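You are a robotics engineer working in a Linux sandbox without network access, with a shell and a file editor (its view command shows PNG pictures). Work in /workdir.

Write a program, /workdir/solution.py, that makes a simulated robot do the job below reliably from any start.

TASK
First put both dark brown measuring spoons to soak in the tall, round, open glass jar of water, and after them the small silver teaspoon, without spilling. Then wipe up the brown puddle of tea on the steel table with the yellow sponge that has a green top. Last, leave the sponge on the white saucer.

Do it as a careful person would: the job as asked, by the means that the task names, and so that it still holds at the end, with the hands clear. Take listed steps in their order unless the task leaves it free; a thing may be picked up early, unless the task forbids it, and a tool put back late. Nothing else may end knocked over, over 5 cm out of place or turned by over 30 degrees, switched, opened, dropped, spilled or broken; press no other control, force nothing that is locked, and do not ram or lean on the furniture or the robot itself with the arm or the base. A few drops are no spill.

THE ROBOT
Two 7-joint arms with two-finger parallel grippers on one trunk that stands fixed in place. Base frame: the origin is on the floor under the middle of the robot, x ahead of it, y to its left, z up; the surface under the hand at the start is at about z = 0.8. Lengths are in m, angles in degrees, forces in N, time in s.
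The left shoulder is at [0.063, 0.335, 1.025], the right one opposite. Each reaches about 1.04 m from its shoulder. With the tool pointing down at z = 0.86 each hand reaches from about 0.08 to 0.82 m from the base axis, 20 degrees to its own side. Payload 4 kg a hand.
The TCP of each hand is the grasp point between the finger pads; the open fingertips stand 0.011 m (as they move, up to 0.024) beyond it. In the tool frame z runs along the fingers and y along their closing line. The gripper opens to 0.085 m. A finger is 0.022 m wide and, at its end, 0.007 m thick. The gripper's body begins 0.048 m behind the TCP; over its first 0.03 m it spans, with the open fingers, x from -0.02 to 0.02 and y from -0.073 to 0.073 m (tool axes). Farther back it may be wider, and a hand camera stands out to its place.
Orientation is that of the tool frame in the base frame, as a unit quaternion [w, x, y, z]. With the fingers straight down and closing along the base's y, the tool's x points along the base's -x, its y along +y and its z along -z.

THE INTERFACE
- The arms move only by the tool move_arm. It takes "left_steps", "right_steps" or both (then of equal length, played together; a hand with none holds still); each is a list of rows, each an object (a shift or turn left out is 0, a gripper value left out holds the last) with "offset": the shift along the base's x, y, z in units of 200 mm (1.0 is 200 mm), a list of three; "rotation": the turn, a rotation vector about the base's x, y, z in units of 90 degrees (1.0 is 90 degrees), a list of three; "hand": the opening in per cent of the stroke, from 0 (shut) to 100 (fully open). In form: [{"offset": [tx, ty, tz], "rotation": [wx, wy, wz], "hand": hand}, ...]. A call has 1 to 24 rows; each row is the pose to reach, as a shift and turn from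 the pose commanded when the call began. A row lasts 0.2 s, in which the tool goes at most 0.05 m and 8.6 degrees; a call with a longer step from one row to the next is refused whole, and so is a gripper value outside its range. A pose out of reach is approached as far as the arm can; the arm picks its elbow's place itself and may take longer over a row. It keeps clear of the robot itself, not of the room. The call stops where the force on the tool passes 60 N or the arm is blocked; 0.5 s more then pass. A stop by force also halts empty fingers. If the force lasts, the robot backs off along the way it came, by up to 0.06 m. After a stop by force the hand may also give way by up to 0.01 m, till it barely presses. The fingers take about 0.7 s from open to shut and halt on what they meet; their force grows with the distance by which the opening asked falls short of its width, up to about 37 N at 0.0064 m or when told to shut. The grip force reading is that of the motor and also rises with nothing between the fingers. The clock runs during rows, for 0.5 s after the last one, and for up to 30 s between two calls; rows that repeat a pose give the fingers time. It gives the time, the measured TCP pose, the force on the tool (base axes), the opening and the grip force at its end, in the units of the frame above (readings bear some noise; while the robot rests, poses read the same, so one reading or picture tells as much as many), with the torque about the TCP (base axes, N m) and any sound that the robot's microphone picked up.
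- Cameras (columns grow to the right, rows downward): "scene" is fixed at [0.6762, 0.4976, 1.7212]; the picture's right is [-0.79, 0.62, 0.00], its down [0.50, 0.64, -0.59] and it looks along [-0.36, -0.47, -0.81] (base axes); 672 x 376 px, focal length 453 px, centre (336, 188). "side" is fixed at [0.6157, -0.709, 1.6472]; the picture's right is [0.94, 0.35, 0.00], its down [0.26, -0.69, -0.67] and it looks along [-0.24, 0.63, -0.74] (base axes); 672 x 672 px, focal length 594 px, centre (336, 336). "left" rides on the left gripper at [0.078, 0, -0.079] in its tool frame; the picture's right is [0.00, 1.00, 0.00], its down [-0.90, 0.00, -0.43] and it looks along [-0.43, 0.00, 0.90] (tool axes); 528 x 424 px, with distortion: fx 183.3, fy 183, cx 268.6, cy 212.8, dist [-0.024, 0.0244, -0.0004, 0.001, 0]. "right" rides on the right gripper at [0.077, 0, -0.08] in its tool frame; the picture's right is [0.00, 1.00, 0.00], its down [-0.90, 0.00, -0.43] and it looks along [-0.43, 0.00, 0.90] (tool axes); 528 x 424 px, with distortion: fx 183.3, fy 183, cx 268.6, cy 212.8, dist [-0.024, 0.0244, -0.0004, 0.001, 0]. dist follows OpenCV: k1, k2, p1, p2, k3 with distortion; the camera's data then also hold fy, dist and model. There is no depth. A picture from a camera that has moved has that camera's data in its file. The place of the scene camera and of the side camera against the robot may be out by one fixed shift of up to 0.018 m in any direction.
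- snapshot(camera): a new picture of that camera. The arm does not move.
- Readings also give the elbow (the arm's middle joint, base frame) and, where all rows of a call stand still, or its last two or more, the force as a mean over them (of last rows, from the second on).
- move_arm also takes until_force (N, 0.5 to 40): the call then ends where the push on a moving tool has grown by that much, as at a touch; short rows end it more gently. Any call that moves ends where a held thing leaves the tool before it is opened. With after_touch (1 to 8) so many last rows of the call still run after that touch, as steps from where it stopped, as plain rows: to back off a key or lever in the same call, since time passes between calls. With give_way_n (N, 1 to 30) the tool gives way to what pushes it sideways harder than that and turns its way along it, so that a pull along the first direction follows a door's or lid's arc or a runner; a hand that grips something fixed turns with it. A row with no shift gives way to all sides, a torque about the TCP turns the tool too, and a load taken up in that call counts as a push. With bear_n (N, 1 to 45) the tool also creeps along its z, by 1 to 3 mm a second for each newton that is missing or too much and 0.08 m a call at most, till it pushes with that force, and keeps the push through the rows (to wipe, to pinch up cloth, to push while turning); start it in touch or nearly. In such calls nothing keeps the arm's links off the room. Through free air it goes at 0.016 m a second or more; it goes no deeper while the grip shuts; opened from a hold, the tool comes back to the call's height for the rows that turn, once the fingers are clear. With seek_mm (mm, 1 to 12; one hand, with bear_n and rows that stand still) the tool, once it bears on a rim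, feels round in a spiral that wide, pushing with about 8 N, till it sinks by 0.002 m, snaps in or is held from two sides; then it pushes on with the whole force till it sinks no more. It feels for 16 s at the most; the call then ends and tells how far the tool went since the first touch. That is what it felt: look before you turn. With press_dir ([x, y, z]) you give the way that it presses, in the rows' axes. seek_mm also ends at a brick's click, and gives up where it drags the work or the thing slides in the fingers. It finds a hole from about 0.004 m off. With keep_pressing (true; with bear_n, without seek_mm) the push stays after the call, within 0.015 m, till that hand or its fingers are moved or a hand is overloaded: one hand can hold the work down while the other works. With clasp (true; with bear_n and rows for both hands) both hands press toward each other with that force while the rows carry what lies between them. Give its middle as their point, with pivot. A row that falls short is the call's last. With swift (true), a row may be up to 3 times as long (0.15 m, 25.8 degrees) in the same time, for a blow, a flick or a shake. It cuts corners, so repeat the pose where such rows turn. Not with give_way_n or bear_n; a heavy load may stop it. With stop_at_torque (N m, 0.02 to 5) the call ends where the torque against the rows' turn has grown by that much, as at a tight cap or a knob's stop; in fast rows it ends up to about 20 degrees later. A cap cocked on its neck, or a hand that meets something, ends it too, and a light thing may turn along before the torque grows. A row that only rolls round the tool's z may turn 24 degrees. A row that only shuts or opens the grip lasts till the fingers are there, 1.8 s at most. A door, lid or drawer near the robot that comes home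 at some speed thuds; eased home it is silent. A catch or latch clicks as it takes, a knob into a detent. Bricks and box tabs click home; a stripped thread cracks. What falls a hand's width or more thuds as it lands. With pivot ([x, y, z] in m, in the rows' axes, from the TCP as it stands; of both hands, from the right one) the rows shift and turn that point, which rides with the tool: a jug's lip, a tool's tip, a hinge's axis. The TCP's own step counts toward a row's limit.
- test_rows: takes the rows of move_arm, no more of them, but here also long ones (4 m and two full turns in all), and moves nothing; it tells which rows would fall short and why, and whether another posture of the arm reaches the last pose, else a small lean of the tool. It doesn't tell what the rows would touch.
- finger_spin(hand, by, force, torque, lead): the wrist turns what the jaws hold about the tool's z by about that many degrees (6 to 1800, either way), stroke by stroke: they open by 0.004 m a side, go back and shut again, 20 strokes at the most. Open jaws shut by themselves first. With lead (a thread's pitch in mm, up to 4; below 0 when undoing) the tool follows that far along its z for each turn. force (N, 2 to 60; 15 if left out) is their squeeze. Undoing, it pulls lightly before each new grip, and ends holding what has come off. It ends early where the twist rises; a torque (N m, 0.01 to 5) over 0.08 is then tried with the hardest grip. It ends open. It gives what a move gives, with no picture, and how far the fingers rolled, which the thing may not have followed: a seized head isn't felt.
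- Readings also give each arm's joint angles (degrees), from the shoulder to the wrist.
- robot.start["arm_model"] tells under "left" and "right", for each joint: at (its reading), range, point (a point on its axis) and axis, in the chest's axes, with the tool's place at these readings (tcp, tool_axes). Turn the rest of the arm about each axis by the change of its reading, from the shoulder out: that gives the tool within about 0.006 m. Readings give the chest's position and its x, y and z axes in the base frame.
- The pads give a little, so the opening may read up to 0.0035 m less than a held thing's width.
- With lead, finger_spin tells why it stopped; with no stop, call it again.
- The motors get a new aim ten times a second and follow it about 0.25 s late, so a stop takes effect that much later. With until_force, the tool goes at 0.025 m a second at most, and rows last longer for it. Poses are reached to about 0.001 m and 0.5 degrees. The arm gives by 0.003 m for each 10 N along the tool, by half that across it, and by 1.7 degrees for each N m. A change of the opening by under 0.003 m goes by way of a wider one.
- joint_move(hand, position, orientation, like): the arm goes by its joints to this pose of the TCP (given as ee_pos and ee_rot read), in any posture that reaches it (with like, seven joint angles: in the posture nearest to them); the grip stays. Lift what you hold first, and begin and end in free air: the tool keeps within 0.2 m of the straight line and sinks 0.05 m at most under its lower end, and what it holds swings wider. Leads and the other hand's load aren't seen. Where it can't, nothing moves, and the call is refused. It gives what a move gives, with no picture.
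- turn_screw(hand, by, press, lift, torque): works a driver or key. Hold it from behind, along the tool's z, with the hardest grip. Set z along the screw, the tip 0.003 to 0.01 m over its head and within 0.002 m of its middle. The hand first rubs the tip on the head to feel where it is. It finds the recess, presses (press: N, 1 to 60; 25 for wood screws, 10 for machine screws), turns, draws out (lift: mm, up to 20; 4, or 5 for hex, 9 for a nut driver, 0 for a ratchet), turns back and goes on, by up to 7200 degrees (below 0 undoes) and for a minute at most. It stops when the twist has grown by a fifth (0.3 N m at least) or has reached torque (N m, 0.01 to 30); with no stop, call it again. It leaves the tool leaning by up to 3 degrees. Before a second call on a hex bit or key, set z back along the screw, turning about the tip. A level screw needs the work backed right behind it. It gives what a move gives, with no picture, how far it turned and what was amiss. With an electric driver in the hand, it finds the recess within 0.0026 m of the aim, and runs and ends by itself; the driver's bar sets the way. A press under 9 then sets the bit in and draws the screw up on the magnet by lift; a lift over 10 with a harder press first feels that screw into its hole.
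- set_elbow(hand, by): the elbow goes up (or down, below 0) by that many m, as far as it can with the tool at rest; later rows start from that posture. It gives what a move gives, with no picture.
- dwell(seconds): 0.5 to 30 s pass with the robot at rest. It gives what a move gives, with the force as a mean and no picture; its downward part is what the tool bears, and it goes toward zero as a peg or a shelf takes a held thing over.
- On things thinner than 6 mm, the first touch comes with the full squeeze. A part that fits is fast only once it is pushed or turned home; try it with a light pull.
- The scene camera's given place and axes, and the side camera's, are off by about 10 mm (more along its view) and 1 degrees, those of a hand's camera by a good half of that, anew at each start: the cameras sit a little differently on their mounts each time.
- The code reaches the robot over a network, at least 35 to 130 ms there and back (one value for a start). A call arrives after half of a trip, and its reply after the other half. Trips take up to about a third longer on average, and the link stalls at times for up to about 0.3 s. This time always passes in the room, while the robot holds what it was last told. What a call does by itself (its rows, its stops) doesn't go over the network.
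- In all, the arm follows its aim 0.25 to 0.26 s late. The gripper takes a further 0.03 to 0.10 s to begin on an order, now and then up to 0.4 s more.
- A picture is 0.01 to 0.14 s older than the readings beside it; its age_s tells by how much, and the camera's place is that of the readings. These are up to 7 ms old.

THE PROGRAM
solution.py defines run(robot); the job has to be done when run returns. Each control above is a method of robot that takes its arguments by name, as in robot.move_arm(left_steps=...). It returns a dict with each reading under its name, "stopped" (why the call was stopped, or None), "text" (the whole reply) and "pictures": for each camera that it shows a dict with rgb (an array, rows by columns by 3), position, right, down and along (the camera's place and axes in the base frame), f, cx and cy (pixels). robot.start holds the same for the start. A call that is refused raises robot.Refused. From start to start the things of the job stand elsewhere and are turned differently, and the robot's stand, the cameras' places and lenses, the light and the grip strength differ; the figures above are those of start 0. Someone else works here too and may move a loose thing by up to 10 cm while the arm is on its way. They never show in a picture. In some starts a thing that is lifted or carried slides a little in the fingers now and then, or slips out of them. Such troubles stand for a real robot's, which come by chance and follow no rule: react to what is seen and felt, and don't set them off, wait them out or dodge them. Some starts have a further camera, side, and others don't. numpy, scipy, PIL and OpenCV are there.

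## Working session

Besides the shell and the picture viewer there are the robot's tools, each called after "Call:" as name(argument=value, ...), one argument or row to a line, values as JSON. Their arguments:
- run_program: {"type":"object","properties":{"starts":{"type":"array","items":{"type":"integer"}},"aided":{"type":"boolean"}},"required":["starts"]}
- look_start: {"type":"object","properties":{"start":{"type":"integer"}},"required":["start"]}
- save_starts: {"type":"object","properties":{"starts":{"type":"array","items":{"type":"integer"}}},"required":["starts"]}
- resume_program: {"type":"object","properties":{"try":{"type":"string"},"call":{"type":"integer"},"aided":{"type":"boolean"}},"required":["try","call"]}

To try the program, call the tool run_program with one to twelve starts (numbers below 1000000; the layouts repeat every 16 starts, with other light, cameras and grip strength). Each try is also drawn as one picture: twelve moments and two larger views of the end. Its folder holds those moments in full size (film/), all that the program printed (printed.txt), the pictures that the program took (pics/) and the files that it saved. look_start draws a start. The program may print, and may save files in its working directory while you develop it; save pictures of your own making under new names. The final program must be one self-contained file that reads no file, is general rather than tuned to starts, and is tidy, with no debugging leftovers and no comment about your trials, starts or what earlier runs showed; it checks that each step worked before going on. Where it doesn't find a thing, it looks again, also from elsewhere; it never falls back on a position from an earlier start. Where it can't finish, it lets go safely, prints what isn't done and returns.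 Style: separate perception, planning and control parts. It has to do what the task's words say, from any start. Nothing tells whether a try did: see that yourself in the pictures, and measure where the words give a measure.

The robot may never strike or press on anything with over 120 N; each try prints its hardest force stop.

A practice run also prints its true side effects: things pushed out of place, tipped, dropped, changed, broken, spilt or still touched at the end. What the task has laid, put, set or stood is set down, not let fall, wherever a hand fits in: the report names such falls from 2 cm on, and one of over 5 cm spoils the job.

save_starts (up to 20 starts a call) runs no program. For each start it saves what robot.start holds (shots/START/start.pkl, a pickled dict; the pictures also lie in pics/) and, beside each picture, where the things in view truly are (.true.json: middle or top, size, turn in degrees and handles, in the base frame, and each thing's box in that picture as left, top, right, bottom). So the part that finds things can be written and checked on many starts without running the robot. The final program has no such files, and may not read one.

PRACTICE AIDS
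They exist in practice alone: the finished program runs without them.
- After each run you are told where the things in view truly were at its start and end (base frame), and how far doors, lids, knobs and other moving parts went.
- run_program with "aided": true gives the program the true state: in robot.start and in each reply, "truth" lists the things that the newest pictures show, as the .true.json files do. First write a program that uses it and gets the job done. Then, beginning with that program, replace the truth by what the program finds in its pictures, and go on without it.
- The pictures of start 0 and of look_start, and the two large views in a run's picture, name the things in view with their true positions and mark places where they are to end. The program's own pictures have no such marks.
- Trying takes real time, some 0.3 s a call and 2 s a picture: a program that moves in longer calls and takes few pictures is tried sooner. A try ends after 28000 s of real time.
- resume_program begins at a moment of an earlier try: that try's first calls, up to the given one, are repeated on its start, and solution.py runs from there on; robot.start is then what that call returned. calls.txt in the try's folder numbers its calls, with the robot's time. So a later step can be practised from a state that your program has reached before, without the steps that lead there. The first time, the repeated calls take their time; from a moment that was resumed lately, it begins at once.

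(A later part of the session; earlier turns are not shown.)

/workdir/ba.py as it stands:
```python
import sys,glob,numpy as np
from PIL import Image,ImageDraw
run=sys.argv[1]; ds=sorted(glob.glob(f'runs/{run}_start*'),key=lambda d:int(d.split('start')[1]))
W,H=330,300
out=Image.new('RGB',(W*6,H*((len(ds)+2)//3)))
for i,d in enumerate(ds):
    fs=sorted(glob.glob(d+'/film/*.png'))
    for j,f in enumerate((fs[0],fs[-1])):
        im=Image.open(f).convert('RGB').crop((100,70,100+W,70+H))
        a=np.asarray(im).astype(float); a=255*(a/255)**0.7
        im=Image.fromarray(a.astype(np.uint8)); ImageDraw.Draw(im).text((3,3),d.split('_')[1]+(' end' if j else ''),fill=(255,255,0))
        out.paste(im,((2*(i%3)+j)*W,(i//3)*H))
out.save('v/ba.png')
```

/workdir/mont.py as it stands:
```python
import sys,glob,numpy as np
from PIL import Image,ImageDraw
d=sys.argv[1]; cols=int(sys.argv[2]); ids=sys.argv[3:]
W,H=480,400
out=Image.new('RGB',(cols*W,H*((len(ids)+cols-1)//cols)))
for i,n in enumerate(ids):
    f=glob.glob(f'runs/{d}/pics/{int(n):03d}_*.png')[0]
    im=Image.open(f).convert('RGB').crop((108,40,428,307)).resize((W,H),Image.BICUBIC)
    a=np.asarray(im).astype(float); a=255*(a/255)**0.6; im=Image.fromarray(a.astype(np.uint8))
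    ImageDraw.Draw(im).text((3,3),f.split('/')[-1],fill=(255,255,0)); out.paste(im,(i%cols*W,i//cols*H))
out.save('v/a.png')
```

View /workdir/v/a.png

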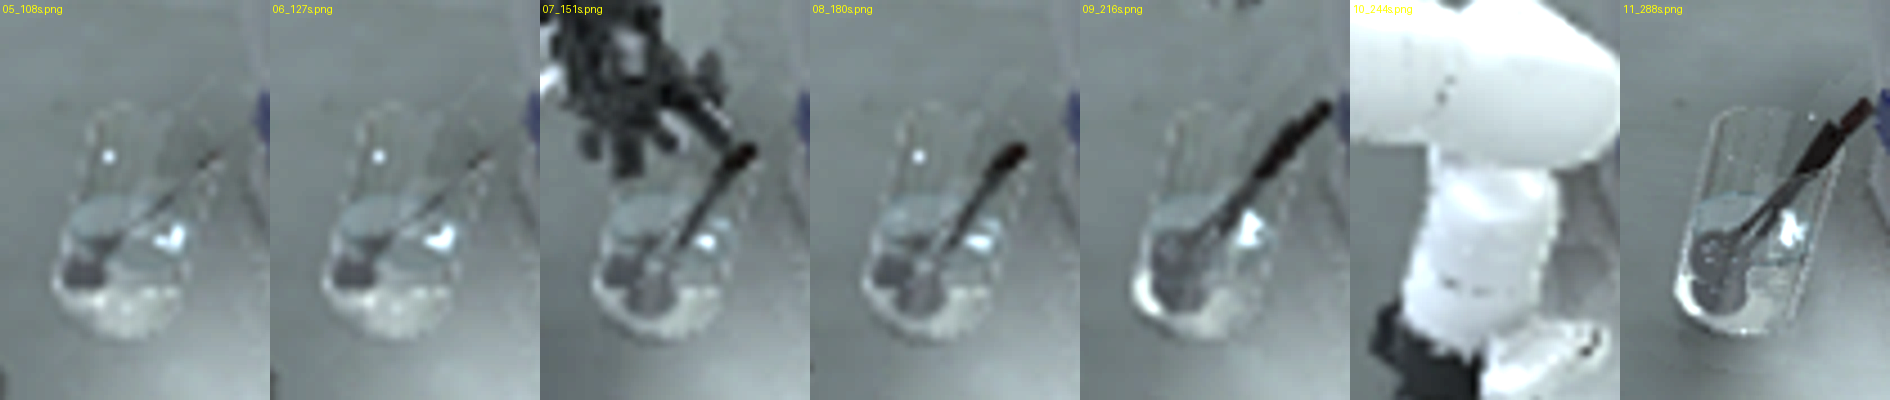

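Call:
run_program(
  starts=[124,125,126,127,128,129,130,131,140,142,156,158],
)

```text
start 124: the program ran to its end; ended at 285 s after 143 calls; force stops 0; side effects: none; picture: runs/035_start124/film.png
truly, at the start (base frame, m): measuring spoon middle [0.423, 0.199, 0.803], turned 0.0 degrees; glass storage jar middle [0.628, 0.034, 0.882], turned 119.0 degrees; measuring spoon middle [0.42, 0.128, 0.803], turned 0.0 degrees; teaspoon middle [0.469, 0.539, 0.807], turned 176.0 degrees; sponge middle [0.46, -0.012, 0.816]; saucer middle [0.523, -0.381, 0.81], turned -146.0 degrees
truly, at the end (base frame, m): measuring spoon middle [0.623, 0.023, 0.886], turned 95.0 degrees; glass storage jar middle [0.628, 0.034, 0.882], turned 119.0 degrees; measuring spoon middle [0.647, 0.03, 0.894], turned 88.0 degrees; teaspoon middle [0.633, 0.022, 0.867], turned 177.0 degrees; sponge middle [0.523, -0.381, 0.827]; saucer middle [0.523, -0.381, 0.81], turned -146.0 degrees; soaking tub middle [0.457, 0.705, 0.847], turned -89.0 degrees; rock sugar tub middle [0.7, -0.56, 0.835], turned -87.0 degrees
truly, parts that move: front handle of the herb box turns from 0 (shut) to 95 (open) degrees: 0 at the start, 0 to 0 on the way, 0 at the end; front handle of the first large storage box turns from 0 (shut) to 95 (open) degrees: 0 at the start, 0 to 0 on the way, 0 at the end; front handle of the second large storage box turns from 0 (shut) to 95 (open) degrees: 0 at the start, 0 to 0 on the way, 0 at the end
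The job is done.

start 125: the program ran to its end; ended at 293 s after 146 calls; force stops 0; side effects: none; picture: runs/035_start125/film.png
truly, at the start (base frame, m): measuring spoon middle [0.473, 0.149, 0.803], turned 0.0 degrees; glass storage jar middle [0.731, 0.252, 0.882], turned -31.0 degrees; measuring spoon middle [0.47, 0.078, 0.803], turned 0.0 degrees; teaspoon middle [0.445, 0.451, 0.807], turned 23.0 degrees; sponge middle [0.628, -0.05, 0.816]; saucer middle [0.566, -0.416, 0.81], turned 67.0 degrees
truly, at the end (base frame, m): measuring spoon middle [0.733, 0.241, 0.886], turned 128.0 degrees; glass storage jar middle [0.731, 0.252, 0.882], turned -31.0 degrees; measuring spoon middle [0.752, 0.259, 0.894], turned 120.0 degrees; teaspoon middle [0.742, 0.242, 0.867], turned -148.0 degrees; sponge middle [0.568, -0.417, 0.827]; saucer middle [0.566, -0.416, 0.81], turned 67.0 degrees; soaking tub middle [0.507, 0.655, 0.847], turned -89.0 degrees
truly, parts that move: front handle of the herb box turns from 0 (shut) to 95 (open) degrees: 0 at the start, 0 to 0 on the way, 0 at the end; front handle of the second large storage box turns from 0 (shut) to 95 (open) degrees: 0 at the start, 0 to 0 on the way, 0 at the end
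The job is done.

start 126: the program ran to its end; ended at 289 s after 138 calls; force stops 0; side effects: none; picture: runs/035_start126/film.png
truly, at the start (base frame, m): measuring spoon middle [0.422, 0.199, 0.803], turned 0.0 degrees; glass storage jar middle [0.729, 0.08, 0.882], turned -165.0 degrees; measuring spoon middle [0.419, 0.128, 0.803], turned 0.0 degrees; teaspoon middle [0.403, 0.536, 0.807], turned -2.0 degrees; sponge middle [0.346, -0.058, 0.816]; saucer middle [0.438, -0.348, 0.81], turned -26.0 degrees
truly, at the end (base frame, m): measuring spoon middle [0.73, 0.069, 0.886], turned 108.0 degrees; glass storage jar middle [0.729, 0.08, 0.882], turned -165.0 degrees; measuring spoon middle [0.731, 0.09, 0.895], turned -11.0 degrees; teaspoon middle [0.739, 0.075, 0.867], turned -164.0 degrees; sponge middle [0.438, -0.348, 0.827]; saucer middle [0.438, -0.348, 0.81], turned -26.0 degrees; soaking tub middle [0.457, 0.705, 0.847], turned -89.0 degrees; rock sugar tub middle [0.7, -0.56, 0.835], turned -87.0 degrees
truly, parts that move: front handle of the herb box turns from 0 (shut) to 95 (open) degrees: 0 at the start, 0 to 0 on the way, 0 at the end
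The job is done.

start 127: the program ran to its end; ended at 378 s after 188 calls; force stops 0; side effects: none; picture: runs/035_start127/film.png
truly, at the start (base frame, m): measuring spoon middle [0.423, 0.199, 0.803], turned 0.0 degrees; glass storage jar middle [0.727, -0.009, 0.882], turned 5.0 degrees; measuring spoon middle [0.42, 0.128, 0.803], turned 0.0 degrees; teaspoon middle [0.36, 0.411, 0.807], turned -152.0 degrees; sponge middle [0.34, -0.252, 0.816]; saucer middle [0.643, -0.326, 0.81], turned 133.0 degrees
truly, at the end (base frame, m): measuring spoon middle [0.74, -0.004, 0.889], turned 115.0 degrees; glass storage jar middle [0.727, -0.002, 0.882], turned 2.0 degrees; measuring spoon middle [0.716, -0.008, 0.895], turned -59.0 degrees; teaspoon middle [0.724, -0.009, 0.866], turned 46.0 degrees; sponge middle [0.644, -0.327, 0.827]; saucer middle [0.643, -0.326, 0.81], turned 133.0 degrees; soaking tub middle [0.457, 0.705, 0.847], turned -89.0 degrees; rock sugar tub middle [0.7, -0.56, 0.835], turned -87.0 degrees
truly, parts that move: front handle of the herb box turns from 0 (shut) to 95 (open) degrees: 0 at the start, 0 to 0 on the way, 0 at the end
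Setback: the left arm did not arrive: what it held slipped out.
The job is done.

start 128: the program ran to its end; ended at 292 s after 137 calls; force stops 0; side effects: none; picture: runs/035_start128/film.png
truly, at the start (base frame, m): measuring spoon middle [0.373, 0.199, 0.803], turned 0.0 degrees; glass storage jar middle [0.686, 0.18, 0.882], turned -151.0 degrees; measuring spoon middle [0.37, 0.128, 0.803], turned 0.0 degrees; teaspoon middle [0.321, 0.294, 0.807], turned 62.0 degrees; sponge middle [0.298, -0.138, 0.816]; saucer middle [0.382, -0.373, 0.81], turned -66.0 degrees
truly, at the end (base frame, m): measuring spoon middle [0.697, 0.178, 0.886], turned 146.0 degrees; glass storage jar middle [0.686, 0.18, 0.882], turned -151.0 degrees; measuring spoon middle [0.698, 0.147, 0.895], turned 150.0 degrees; teaspoon middle [0.703, 0.167, 0.869], turned 66.0 degrees; sponge middle [0.382, -0.374, 0.827]; saucer middle [0.382, -0.373, 0.81], turned -66.0 degrees; rock sugar tub middle [0.65, -0.56, 0.835], turned -87.0 degrees; soaking tub middle [0.407, 0.705, 0.847], turned -89.0 degrees; front handle of the second large storage box middle [0.826, 0.645, 1.095], turned to 0.0 degrees (shut 0.0, open 95.0); front handle of the first large storage box middle [0.826, 0.645, 1.04], turned to 0.0 degrees (shut 0.0, open 95.0)
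truly, parts that move: front handle of the herb box turns from 0 (shut) to 95 (open) degrees: 0 at the start, 0 to 0 on the way, 0 at the end; front handle of the second large storage box turns from 0 (shut) to 95 (open) degrees: 0 at the start, 0 to 0 on the way, 0 at the end; front handle of the first large storage box turns from 0 (shut) to 95 (open) degrees: 0 at the start, 0 to 0 on the way, 0 at the end
The job is done.

start 129: the program ran to its end; ended at 280 s after 137 calls; force stops 0; side effects: none; picture: runs/035_start129/film.png
truly, at the start (base frame, m): measuring spoon middle [0.373, 0.199, 0.803], turned 0.0 degrees; glass storage jar middle [0.502, -0.013, 0.882], turned 173.0 degrees; measuring spoon middle [0.37, 0.128, 0.803], turned 0.0 degrees; teaspoon middle [0.392, 0.393, 0.807], turned 129.0 degrees; sponge middle [0.513, 0.152, 0.816]; saucer middle [0.438, -0.464, 0.81], turned -74.0 degrees
truly, at the end (base frame, m): measuring spoon middle [0.501, -0.016, 0.894], turned 78.0 degrees; glass storage jar middle [0.502, -0.013, 0.882], turned 173.0 degrees; measuring spoon middle [0.516, -0.02, 0.895], turned 60.0 degrees; teaspoon middle [0.503, -0.033, 0.87], turned 162.0 degrees; sponge middle [0.439, -0.464, 0.827]; saucer middle [0.438, -0.464, 0.81], turned -74.0 degrees; rock sugar tub middle [0.65, -0.56, 0.835], turned -87.0 degrees; soaking tub middle [0.407, 0.705, 0.847], turned -89.0 degrees
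truly, parts that move: front handle of the herb box turns from 0 (shut) to 95 (open) degrees: 0 at the start, 0 to 0 on the way, 0 at the end; kettle switch turns from 0 (shut) to 14 (open) degrees: 0 at the start, 0 to 0 on the way, 0 at the end
The job is done.

start 130: the program ran to its end; ended at 448 s after 217 calls; force stops 0; side effects: none; picture: runs/035_start130/film.png
truly, at the start (base frame, m): measuring spoon middle [0.423, 0.199, 0.803], turned 0.0 degrees; glass storage jar middle [0.726, 0.331, 0.882], turned -95.0 degrees; measuring spoon middle [0.42, 0.128, 0.803], turned 0.0 degrees; teaspoon middle [0.416, 0.455, 0.807], turned -89.0 degrees; sponge middle [0.348, -0.073, 0.816]; saucer middle [0.375, -0.381, 0.81], turned -90.0 degrees
truly, at the end (base frame, m): measuring spoon middle [0.729, 0.319, 0.886], turned 127.0 degrees; glass storage jar middle [0.726, 0.331, 0.882], turned -95.0 degrees; measuring spoon middle [0.755, 0.333, 0.894], turned 114.0 degrees; teaspoon middle [0.738, 0.324, 0.867], turned -153.0 degrees; sponge middle [0.377, -0.382, 0.827]; saucer middle [0.375, -0.381, 0.81], turned -90.0 degrees; soaking tub middle [0.457, 0.705, 0.847], turned -89.0 degrees; rock sugar tub middle [0.7, -0.56, 0.835], turned -87.0 degrees
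truly, parts that move: front handle of the herb box turns from 0 (shut) to 95 (open) degrees: 0 at the start, 0 to 0 on the way, 0 at the end; front handle of the second large storage box turns from 0 (shut) to 95 (open) degrees: 0 at the start, 0 to 0 on the way, 0 at the end; front handle of the first large storage box turns from 0 (shut) to 95 (open) degrees: 0 at the start, 0 to 0 on the way, 0 at the end
Setback: the left arm did not arrive: what it held slipped out.
Setback: the left arm did not arrive: what it held slipped out.
The job is done.

start 131: the program ran to its end; ended at 289 s after 145 calls; force stops 0; side effects: none; picture: runs/035_start131/film.png
truly, at the start (base frame, m): measuring spoon middle [0.423, 0.149, 0.803], turned 0.0 degrees; glass storage jar middle [0.695, 0.229, 0.882], turned 52.0 degrees; measuring spoon middle [0.42, 0.078, 0.803], turned 0.0 degrees; teaspoon middle [0.461, 0.465, 0.807], turned -108.0 degrees; sponge middle [0.466, -0.032, 0.816]; saucer middle [0.444, -0.228, 0.81], turned 109.0 degrees
truly, at the end (base frame, m): measuring spoon middle [0.697, 0.219, 0.886], turned 115.0 degrees; glass storage jar middle [0.695, 0.229, 0.882], turned 52.0 degrees; measuring spoon middle [0.722, 0.229, 0.897], turned 93.0 degrees; teaspoon middle [0.702, 0.215, 0.868], turned -177.0 degrees; sponge middle [0.446, -0.229, 0.827]; saucer middle [0.444, -0.228, 0.81], turned 109.0 degrees; soaking tub middle [0.457, 0.655, 0.847], turned -89.0 degrees; rock sugar tub middle [0.7, -0.61, 0.835], turned -87.0 degrees
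truly, parts that move: front handle of the herb box turns from 0 (shut) to 95 (open) degrees: 0 at the start, 0 to 0 on the way, 0 at the end; front handle of the first large storage box turns from 0 (shut) to 95 (open) degrees: 0 at the start, 0 to 0 on the way, 0 at the end
The job is done.

start 140: the program ran to its end; ended at 284 s after 144 calls; force stops 0; side effects: none; picture: runs/035_start140/film.png
truly, at the start (base frame, m): measuring spoon middle [0.423, 0.199, 0.803], turned 0.0 degrees; glass storage jar middle [0.628, 0.034, 0.882], turned 119.0 degrees; measuring spoon middle [0.42, 0.128, 0.803], turned 0.0 degrees; teaspoon middle [0.469, 0.539, 0.807], turned 176.0 degrees; sponge middle [0.46, -0.012, 0.816]; saucer middle [0.523, -0.381, 0.81], turned -146.0 degrees
truly, at the end (base frame, m): measuring spoon middle [0.636, 0.025, 0.886], turned 106.0 degrees; glass storage jar middle [0.628, 0.034, 0.882], turned 119.0 degrees; measuring spoon middle [0.609, 0.021, 0.895], turned 117.0 degrees; teaspoon middle [0.625, 0.021, 0.866], turned 19.0 degrees; sponge middle [0.523, -0.38, 0.827]; saucer middle [0.523, -0.381, 0.81], turned -146.0 degrees; soaking tub middle [0.457, 0.705, 0.847], turned -89.0 degrees; rock sugar tub middle [0.7, -0.56, 0.835], turned -87.0 degrees
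truly, parts that move: front handle of the herb box turns from 0 (shut) to 95 (open) degrees: 0 at the start, 0 to 0 on the way, 0 at the end; front handle of the second large storage box turns from 0 (shut) to 95 (open) degrees: 0 at the start, 0 to 0 on the way, 0 at the end
The job is done.

start 142: the program ran to its end; ended at 352 s after 177 calls; force stops 0; side effects: none; picture: runs/035_start142/film.png
truly, at the start (base frame, m): measuring spoon middle [0.423, 0.199, 0.803], turned 0.0 degrees; glass storage jar middle [0.729, 0.08, 0.882], turned -165.0 degrees; measuring spoon middle [0.42, 0.128, 0.803], turned 0.0 degrees; teaspoon middle [0.403, 0.536, 0.807], turned -3.0 degrees; sponge middle [0.346, -0.058, 0.816]; saucer middle [0.438, -0.348, 0.81], turned -26.0 degrees
truly, at the end (base frame, m): measuring spoon middle [0.73, 0.07, 0.886], turned 107.0 degrees; glass storage jar middle [0.729, 0.08, 0.882], turned -165.0 degrees; measuring spoon middle [0.762, 0.064, 0.895], turned 90.0 degrees; teaspoon middle [0.727, 0.068, 0.862], turned 169.0 degrees; sponge middle [0.438, -0.348, 0.827]; saucer middle [0.438, -0.348, 0.81], turned -26.0 degrees; soaking tub middle [0.457, 0.705, 0.847], turned -89.0 degrees; rock sugar tub middle [0.7, -0.56, 0.835], turned -87.0 degrees
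truly, parts that move: front handle of the herb box turns from 0 (shut) to 95 (open) degrees: 0 at the start, 0 to 0 on the way, 0 at the end
Setback: the left arm did not arrive: what it held slipped out.
The job is done.

start 156: the program ran to its end; ended at 295 s after 145 calls; force stops 0; side effects: none; picture: runs/035_start156/film.png
truly, at the start (base frame, m): measuring spoon middle [0.422, 0.199, 0.803], turned 0.0 degrees; glass storage jar middle [0.628, 0.034, 0.882], turned 119.0 degrees; measuring spoon middle [0.419, 0.128, 0.803], turned 0.0 degrees; teaspoon middle [0.469, 0.539, 0.807], turned 176.0 degrees; sponge middle [0.46, -0.012, 0.816]; saucer middle [0.523, -0.381, 0.81], turned -146.0 degrees
truly, at the end (base frame, m): measuring spoon middle [0.628, 0.024, 0.886], turned 102.0 degrees; glass storage jar middle [0.628, 0.034, 0.882], turned 119.0 degrees; measuring spoon middle [0.656, 0.016, 0.894], turned 101.0 degrees; teaspoon middle [0.618, 0.009, 0.872], turned 136.0 degrees; sponge middle [0.523, -0.382, 0.827]; saucer middle [0.523, -0.381, 0.81], turned -146.0 degrees; soaking tub middle [0.457, 0.705, 0.847], turned -89.0 degrees; rock sugar tub middle [0.7, -0.56, 0.835], turned -87.0 degrees
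truly, parts that move: front handle of the herb box turns from 0 (shut) to 95 (open) degrees: 0 at the start, 0 to 0 on the way, 0 at the end
The job is done.

start 158: the program ran to its end; ended at 299 s after 148 calls; force stops 0; side effects: none; picture: runs/035_start158/film.png
truly, at the start (base frame, m): measuring spoon middle [0.423, 0.199, 0.803], turned 0.0 degrees; glass storage jar middle [0.729, 0.08, 0.882], turned -165.0 degrees; measuring spoon middle [0.42, 0.128, 0.803], turned 0.0 degrees; teaspoon middle [0.403, 0.536, 0.807], turned -3.0 degrees; sponge middle [0.346, -0.058, 0.816]; saucer middle [0.438, -0.348, 0.81], turned -26.0 degrees
truly, at the end (base frame, m): measuring spoon middle [0.728, 0.069, 0.886], turned 116.0 degrees; glass storage jar middle [0.729, 0.08, 0.882], turned -165.0 degrees; measuring spoon middle [0.749, 0.068, 0.891], turned 119.0 degrees; teaspoon middle [0.714, 0.061, 0.874], turned 139.0 degrees; sponge middle [0.437, -0.346, 0.827]; saucer middle [0.438, -0.348, 0.81], turned -26.0 degrees; soaking tub middle [0.457, 0.705, 0.847], turned -89.0 degrees; rock sugar tub middle [0.7, -0.56, 0.835], turned -87.0 degrees
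truly, parts that move: front handle of the herb box turns from 0 (shut) to 95 (open) degrees: 0 at the start, 0 to 0 on the way, 0 at the end
The job is done.
```

```bash
cd /workdir; python ba.py 035; ls runs/035_start127/pics | grep png | tr '\n' ' '; ls -d runs/*_start{15,31,47,63,79} 2>/dev/null; for d in $(ls -d runs/*_start{15,31,47,63,79} 2>/dev/null); do echo $d; grep -o "('glass', \[[^]]*\]" $d/dbg.txt 2>/dev/null | uniq -c; done
```

```text
000_left.png 000_right.png 000_scene.png 000_side.png 002_right.png 006_right.png 009_right.png 012_left.png 015_left.png 017_left.png 021_left.png 025_left.png 027_left.png 034_left.png 044_right.png 045_left.png 048_right.png 049_left.png 054_right.png 062_left.png 064_left.png 067_left.png 069_left.png 075_left.png 085_right.png 086_left.png 088_right.png 089_left.png 094_right.png 102_left.png 104_left.png 108_left.png 110_left.png 115_left.png 125_right.png 128_right.png 130_right.png 133_left.png 136_left.png 139_left.png 141_left.png 145_left.png 147_left.png 150_left.png 152_left.png 156_left.png 165_right.png 166_left.png 168_right.png 169_left.png 173_right.png 180_left.png 182_left.png 185_right.png 189_right.png 193_right.png 203_right.png 206_right.png 208_right.png 210_right.png 212_right.png 219_right.png runs/014_start15
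runs/015_start31
runs/018_start31
runs/019_start31
runs/020_start31
runs/021_start47
runs/028_start31
runs/014_start15
     32 ('glass', [0.727, -0.009, 0.882]
runs/015_start31
      4 ('glass', [0.727, -0.009, 0.882]
runs/018_start31
     69 ('glass', [0.727, -0.009, 0.882]
runs/019_start31
runs/020_start31
     37 ('glass', [0.727, -0.009, 0.882]
runs/021_start47
     71 ('glass', [0.727, -0.009, 0.882]
runs/028_start31
     48 ('glass', [0.727, -0.009, 0.882]
```

View /workdir/v/ba.png

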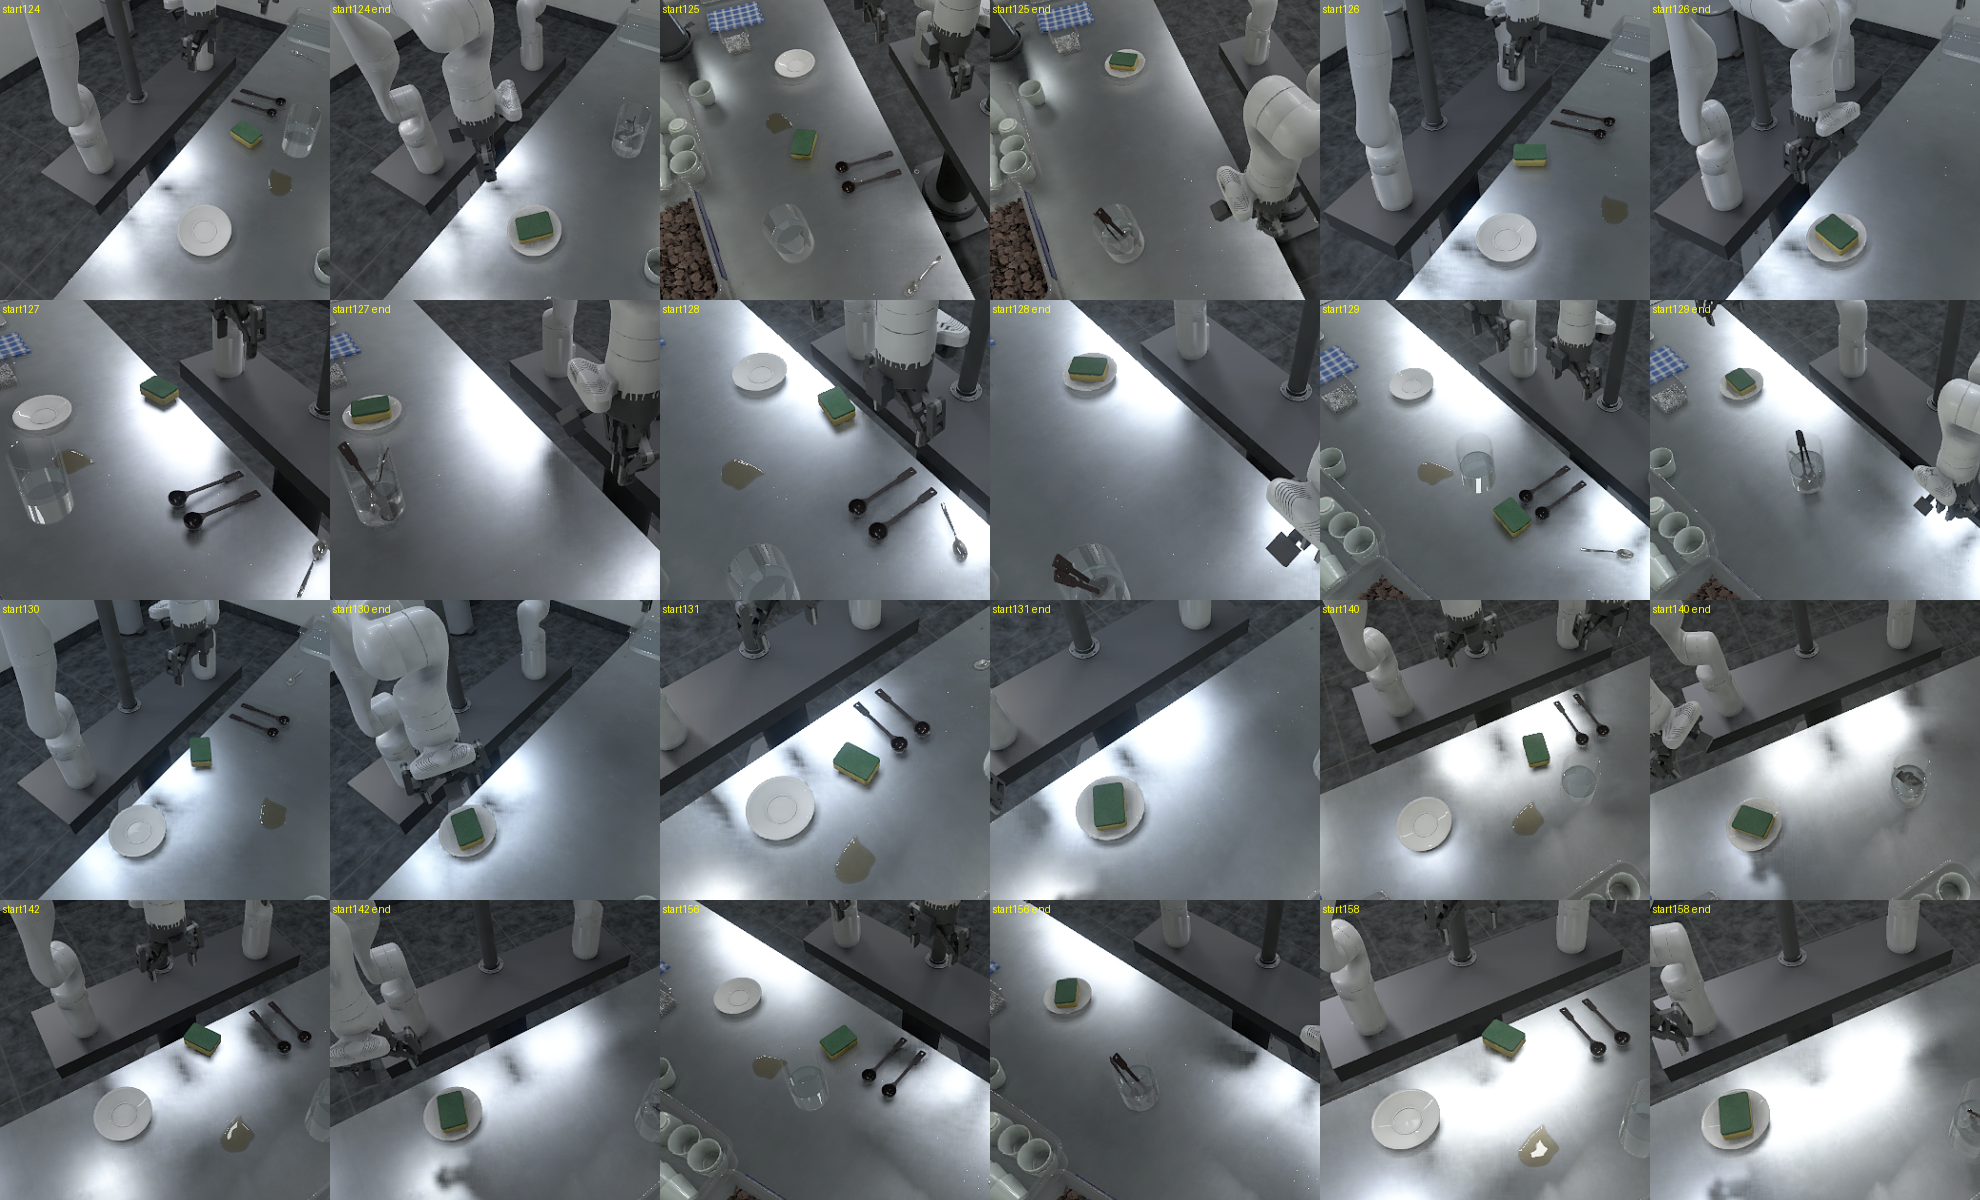

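```bash
cd /workdir; python mont.py 035_start127 4 64 104 147 169 168 173 180 182
```

```text
(no output)
```

View /workdir/v/a.png

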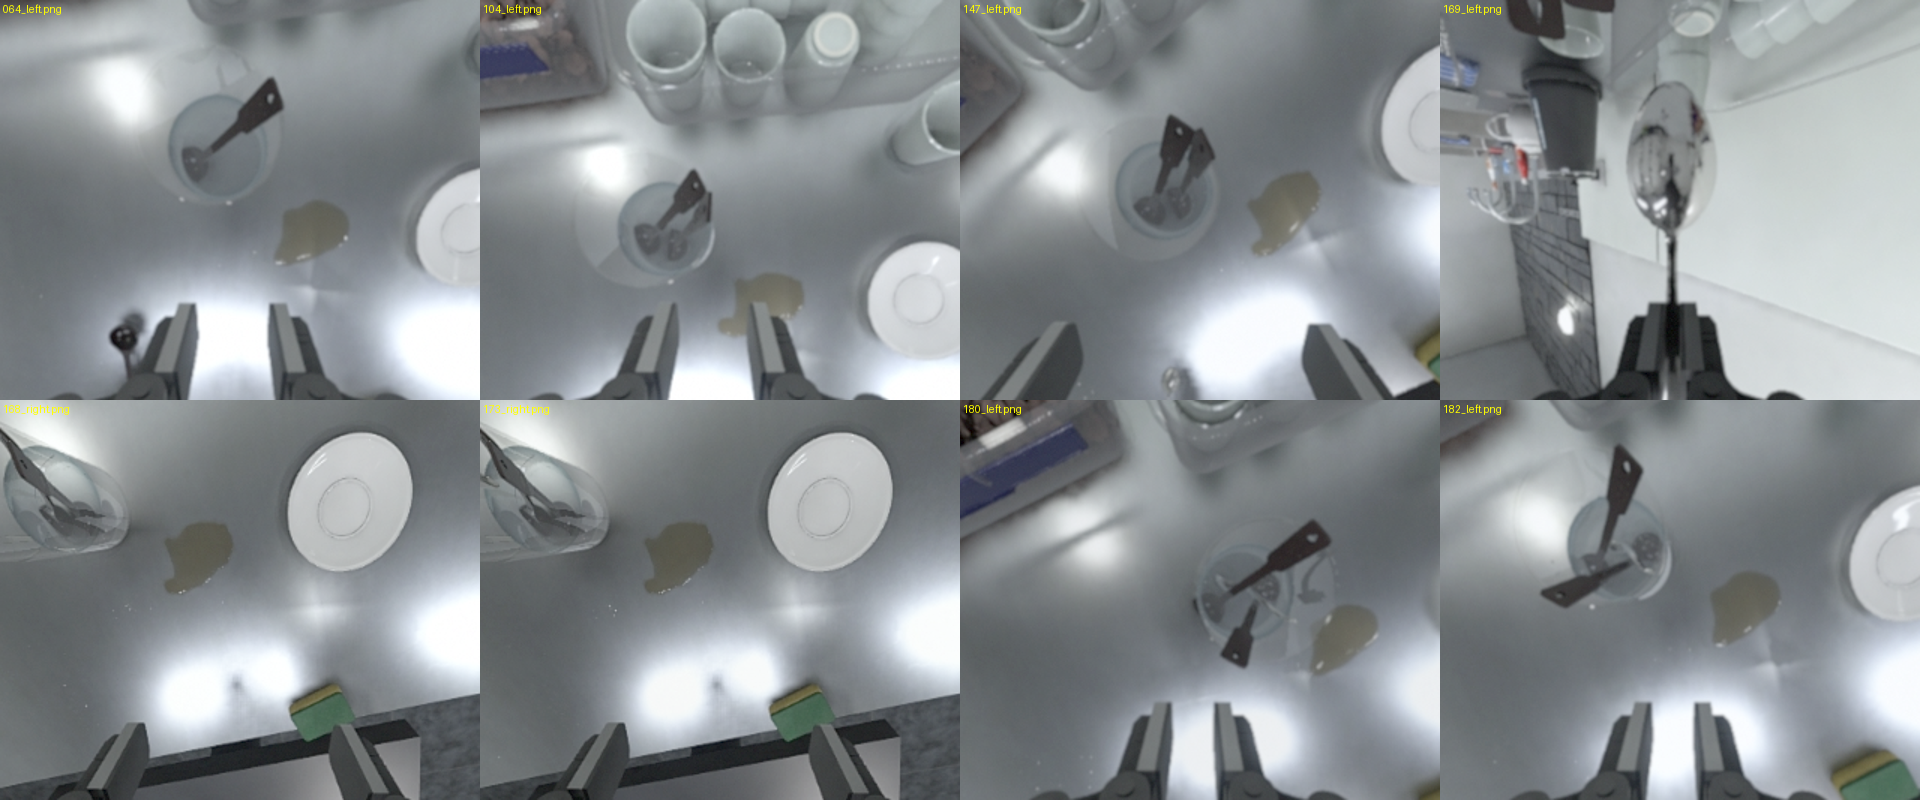

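```bash
cd /workdir; for r in 032_start100 034_start112 035_start158; do cmp solution.py runs/$r/solution.py && echo same as $r; done; echo; grep -c "slipped out" runs/03[245]_start*/printed.txt | grep -v ":0"; cat runs/03[245]_start*/printed.txt | sort | uniq -c; grep -n "open(\|pickle\|truth\|import " solution.py | grep -v into_the_open
```

```text
same as 032_start100
same as 034_start112
same as 035_start158

runs/032_start108/printed.txt:3
runs/032_start111/printed.txt:1
runs/034_start114/printed.txt:2
runs/034_start116/printed.txt:1
runs/034_start119/printed.txt:1
runs/035_start127/printed.txt:1
runs/035_start130/printed.txt:2
runs/035_start142/printed.txt:1
     12 Setback: the left arm did not arrive: what it held slipped out.
      1 Setback: the teaspoon is not where it was.
     36 The job is done.
6:import contextlib
7:import copy
8:import functools
9:import itertools
10:from dataclasses import dataclass, field, replace
12:import cv2
13:import numpy as np
14:from scipy import fft, ndimage, optimize
15:from scipy.spatial import ConvexHull
16:from scipy.spatial.transform import Rotation
```

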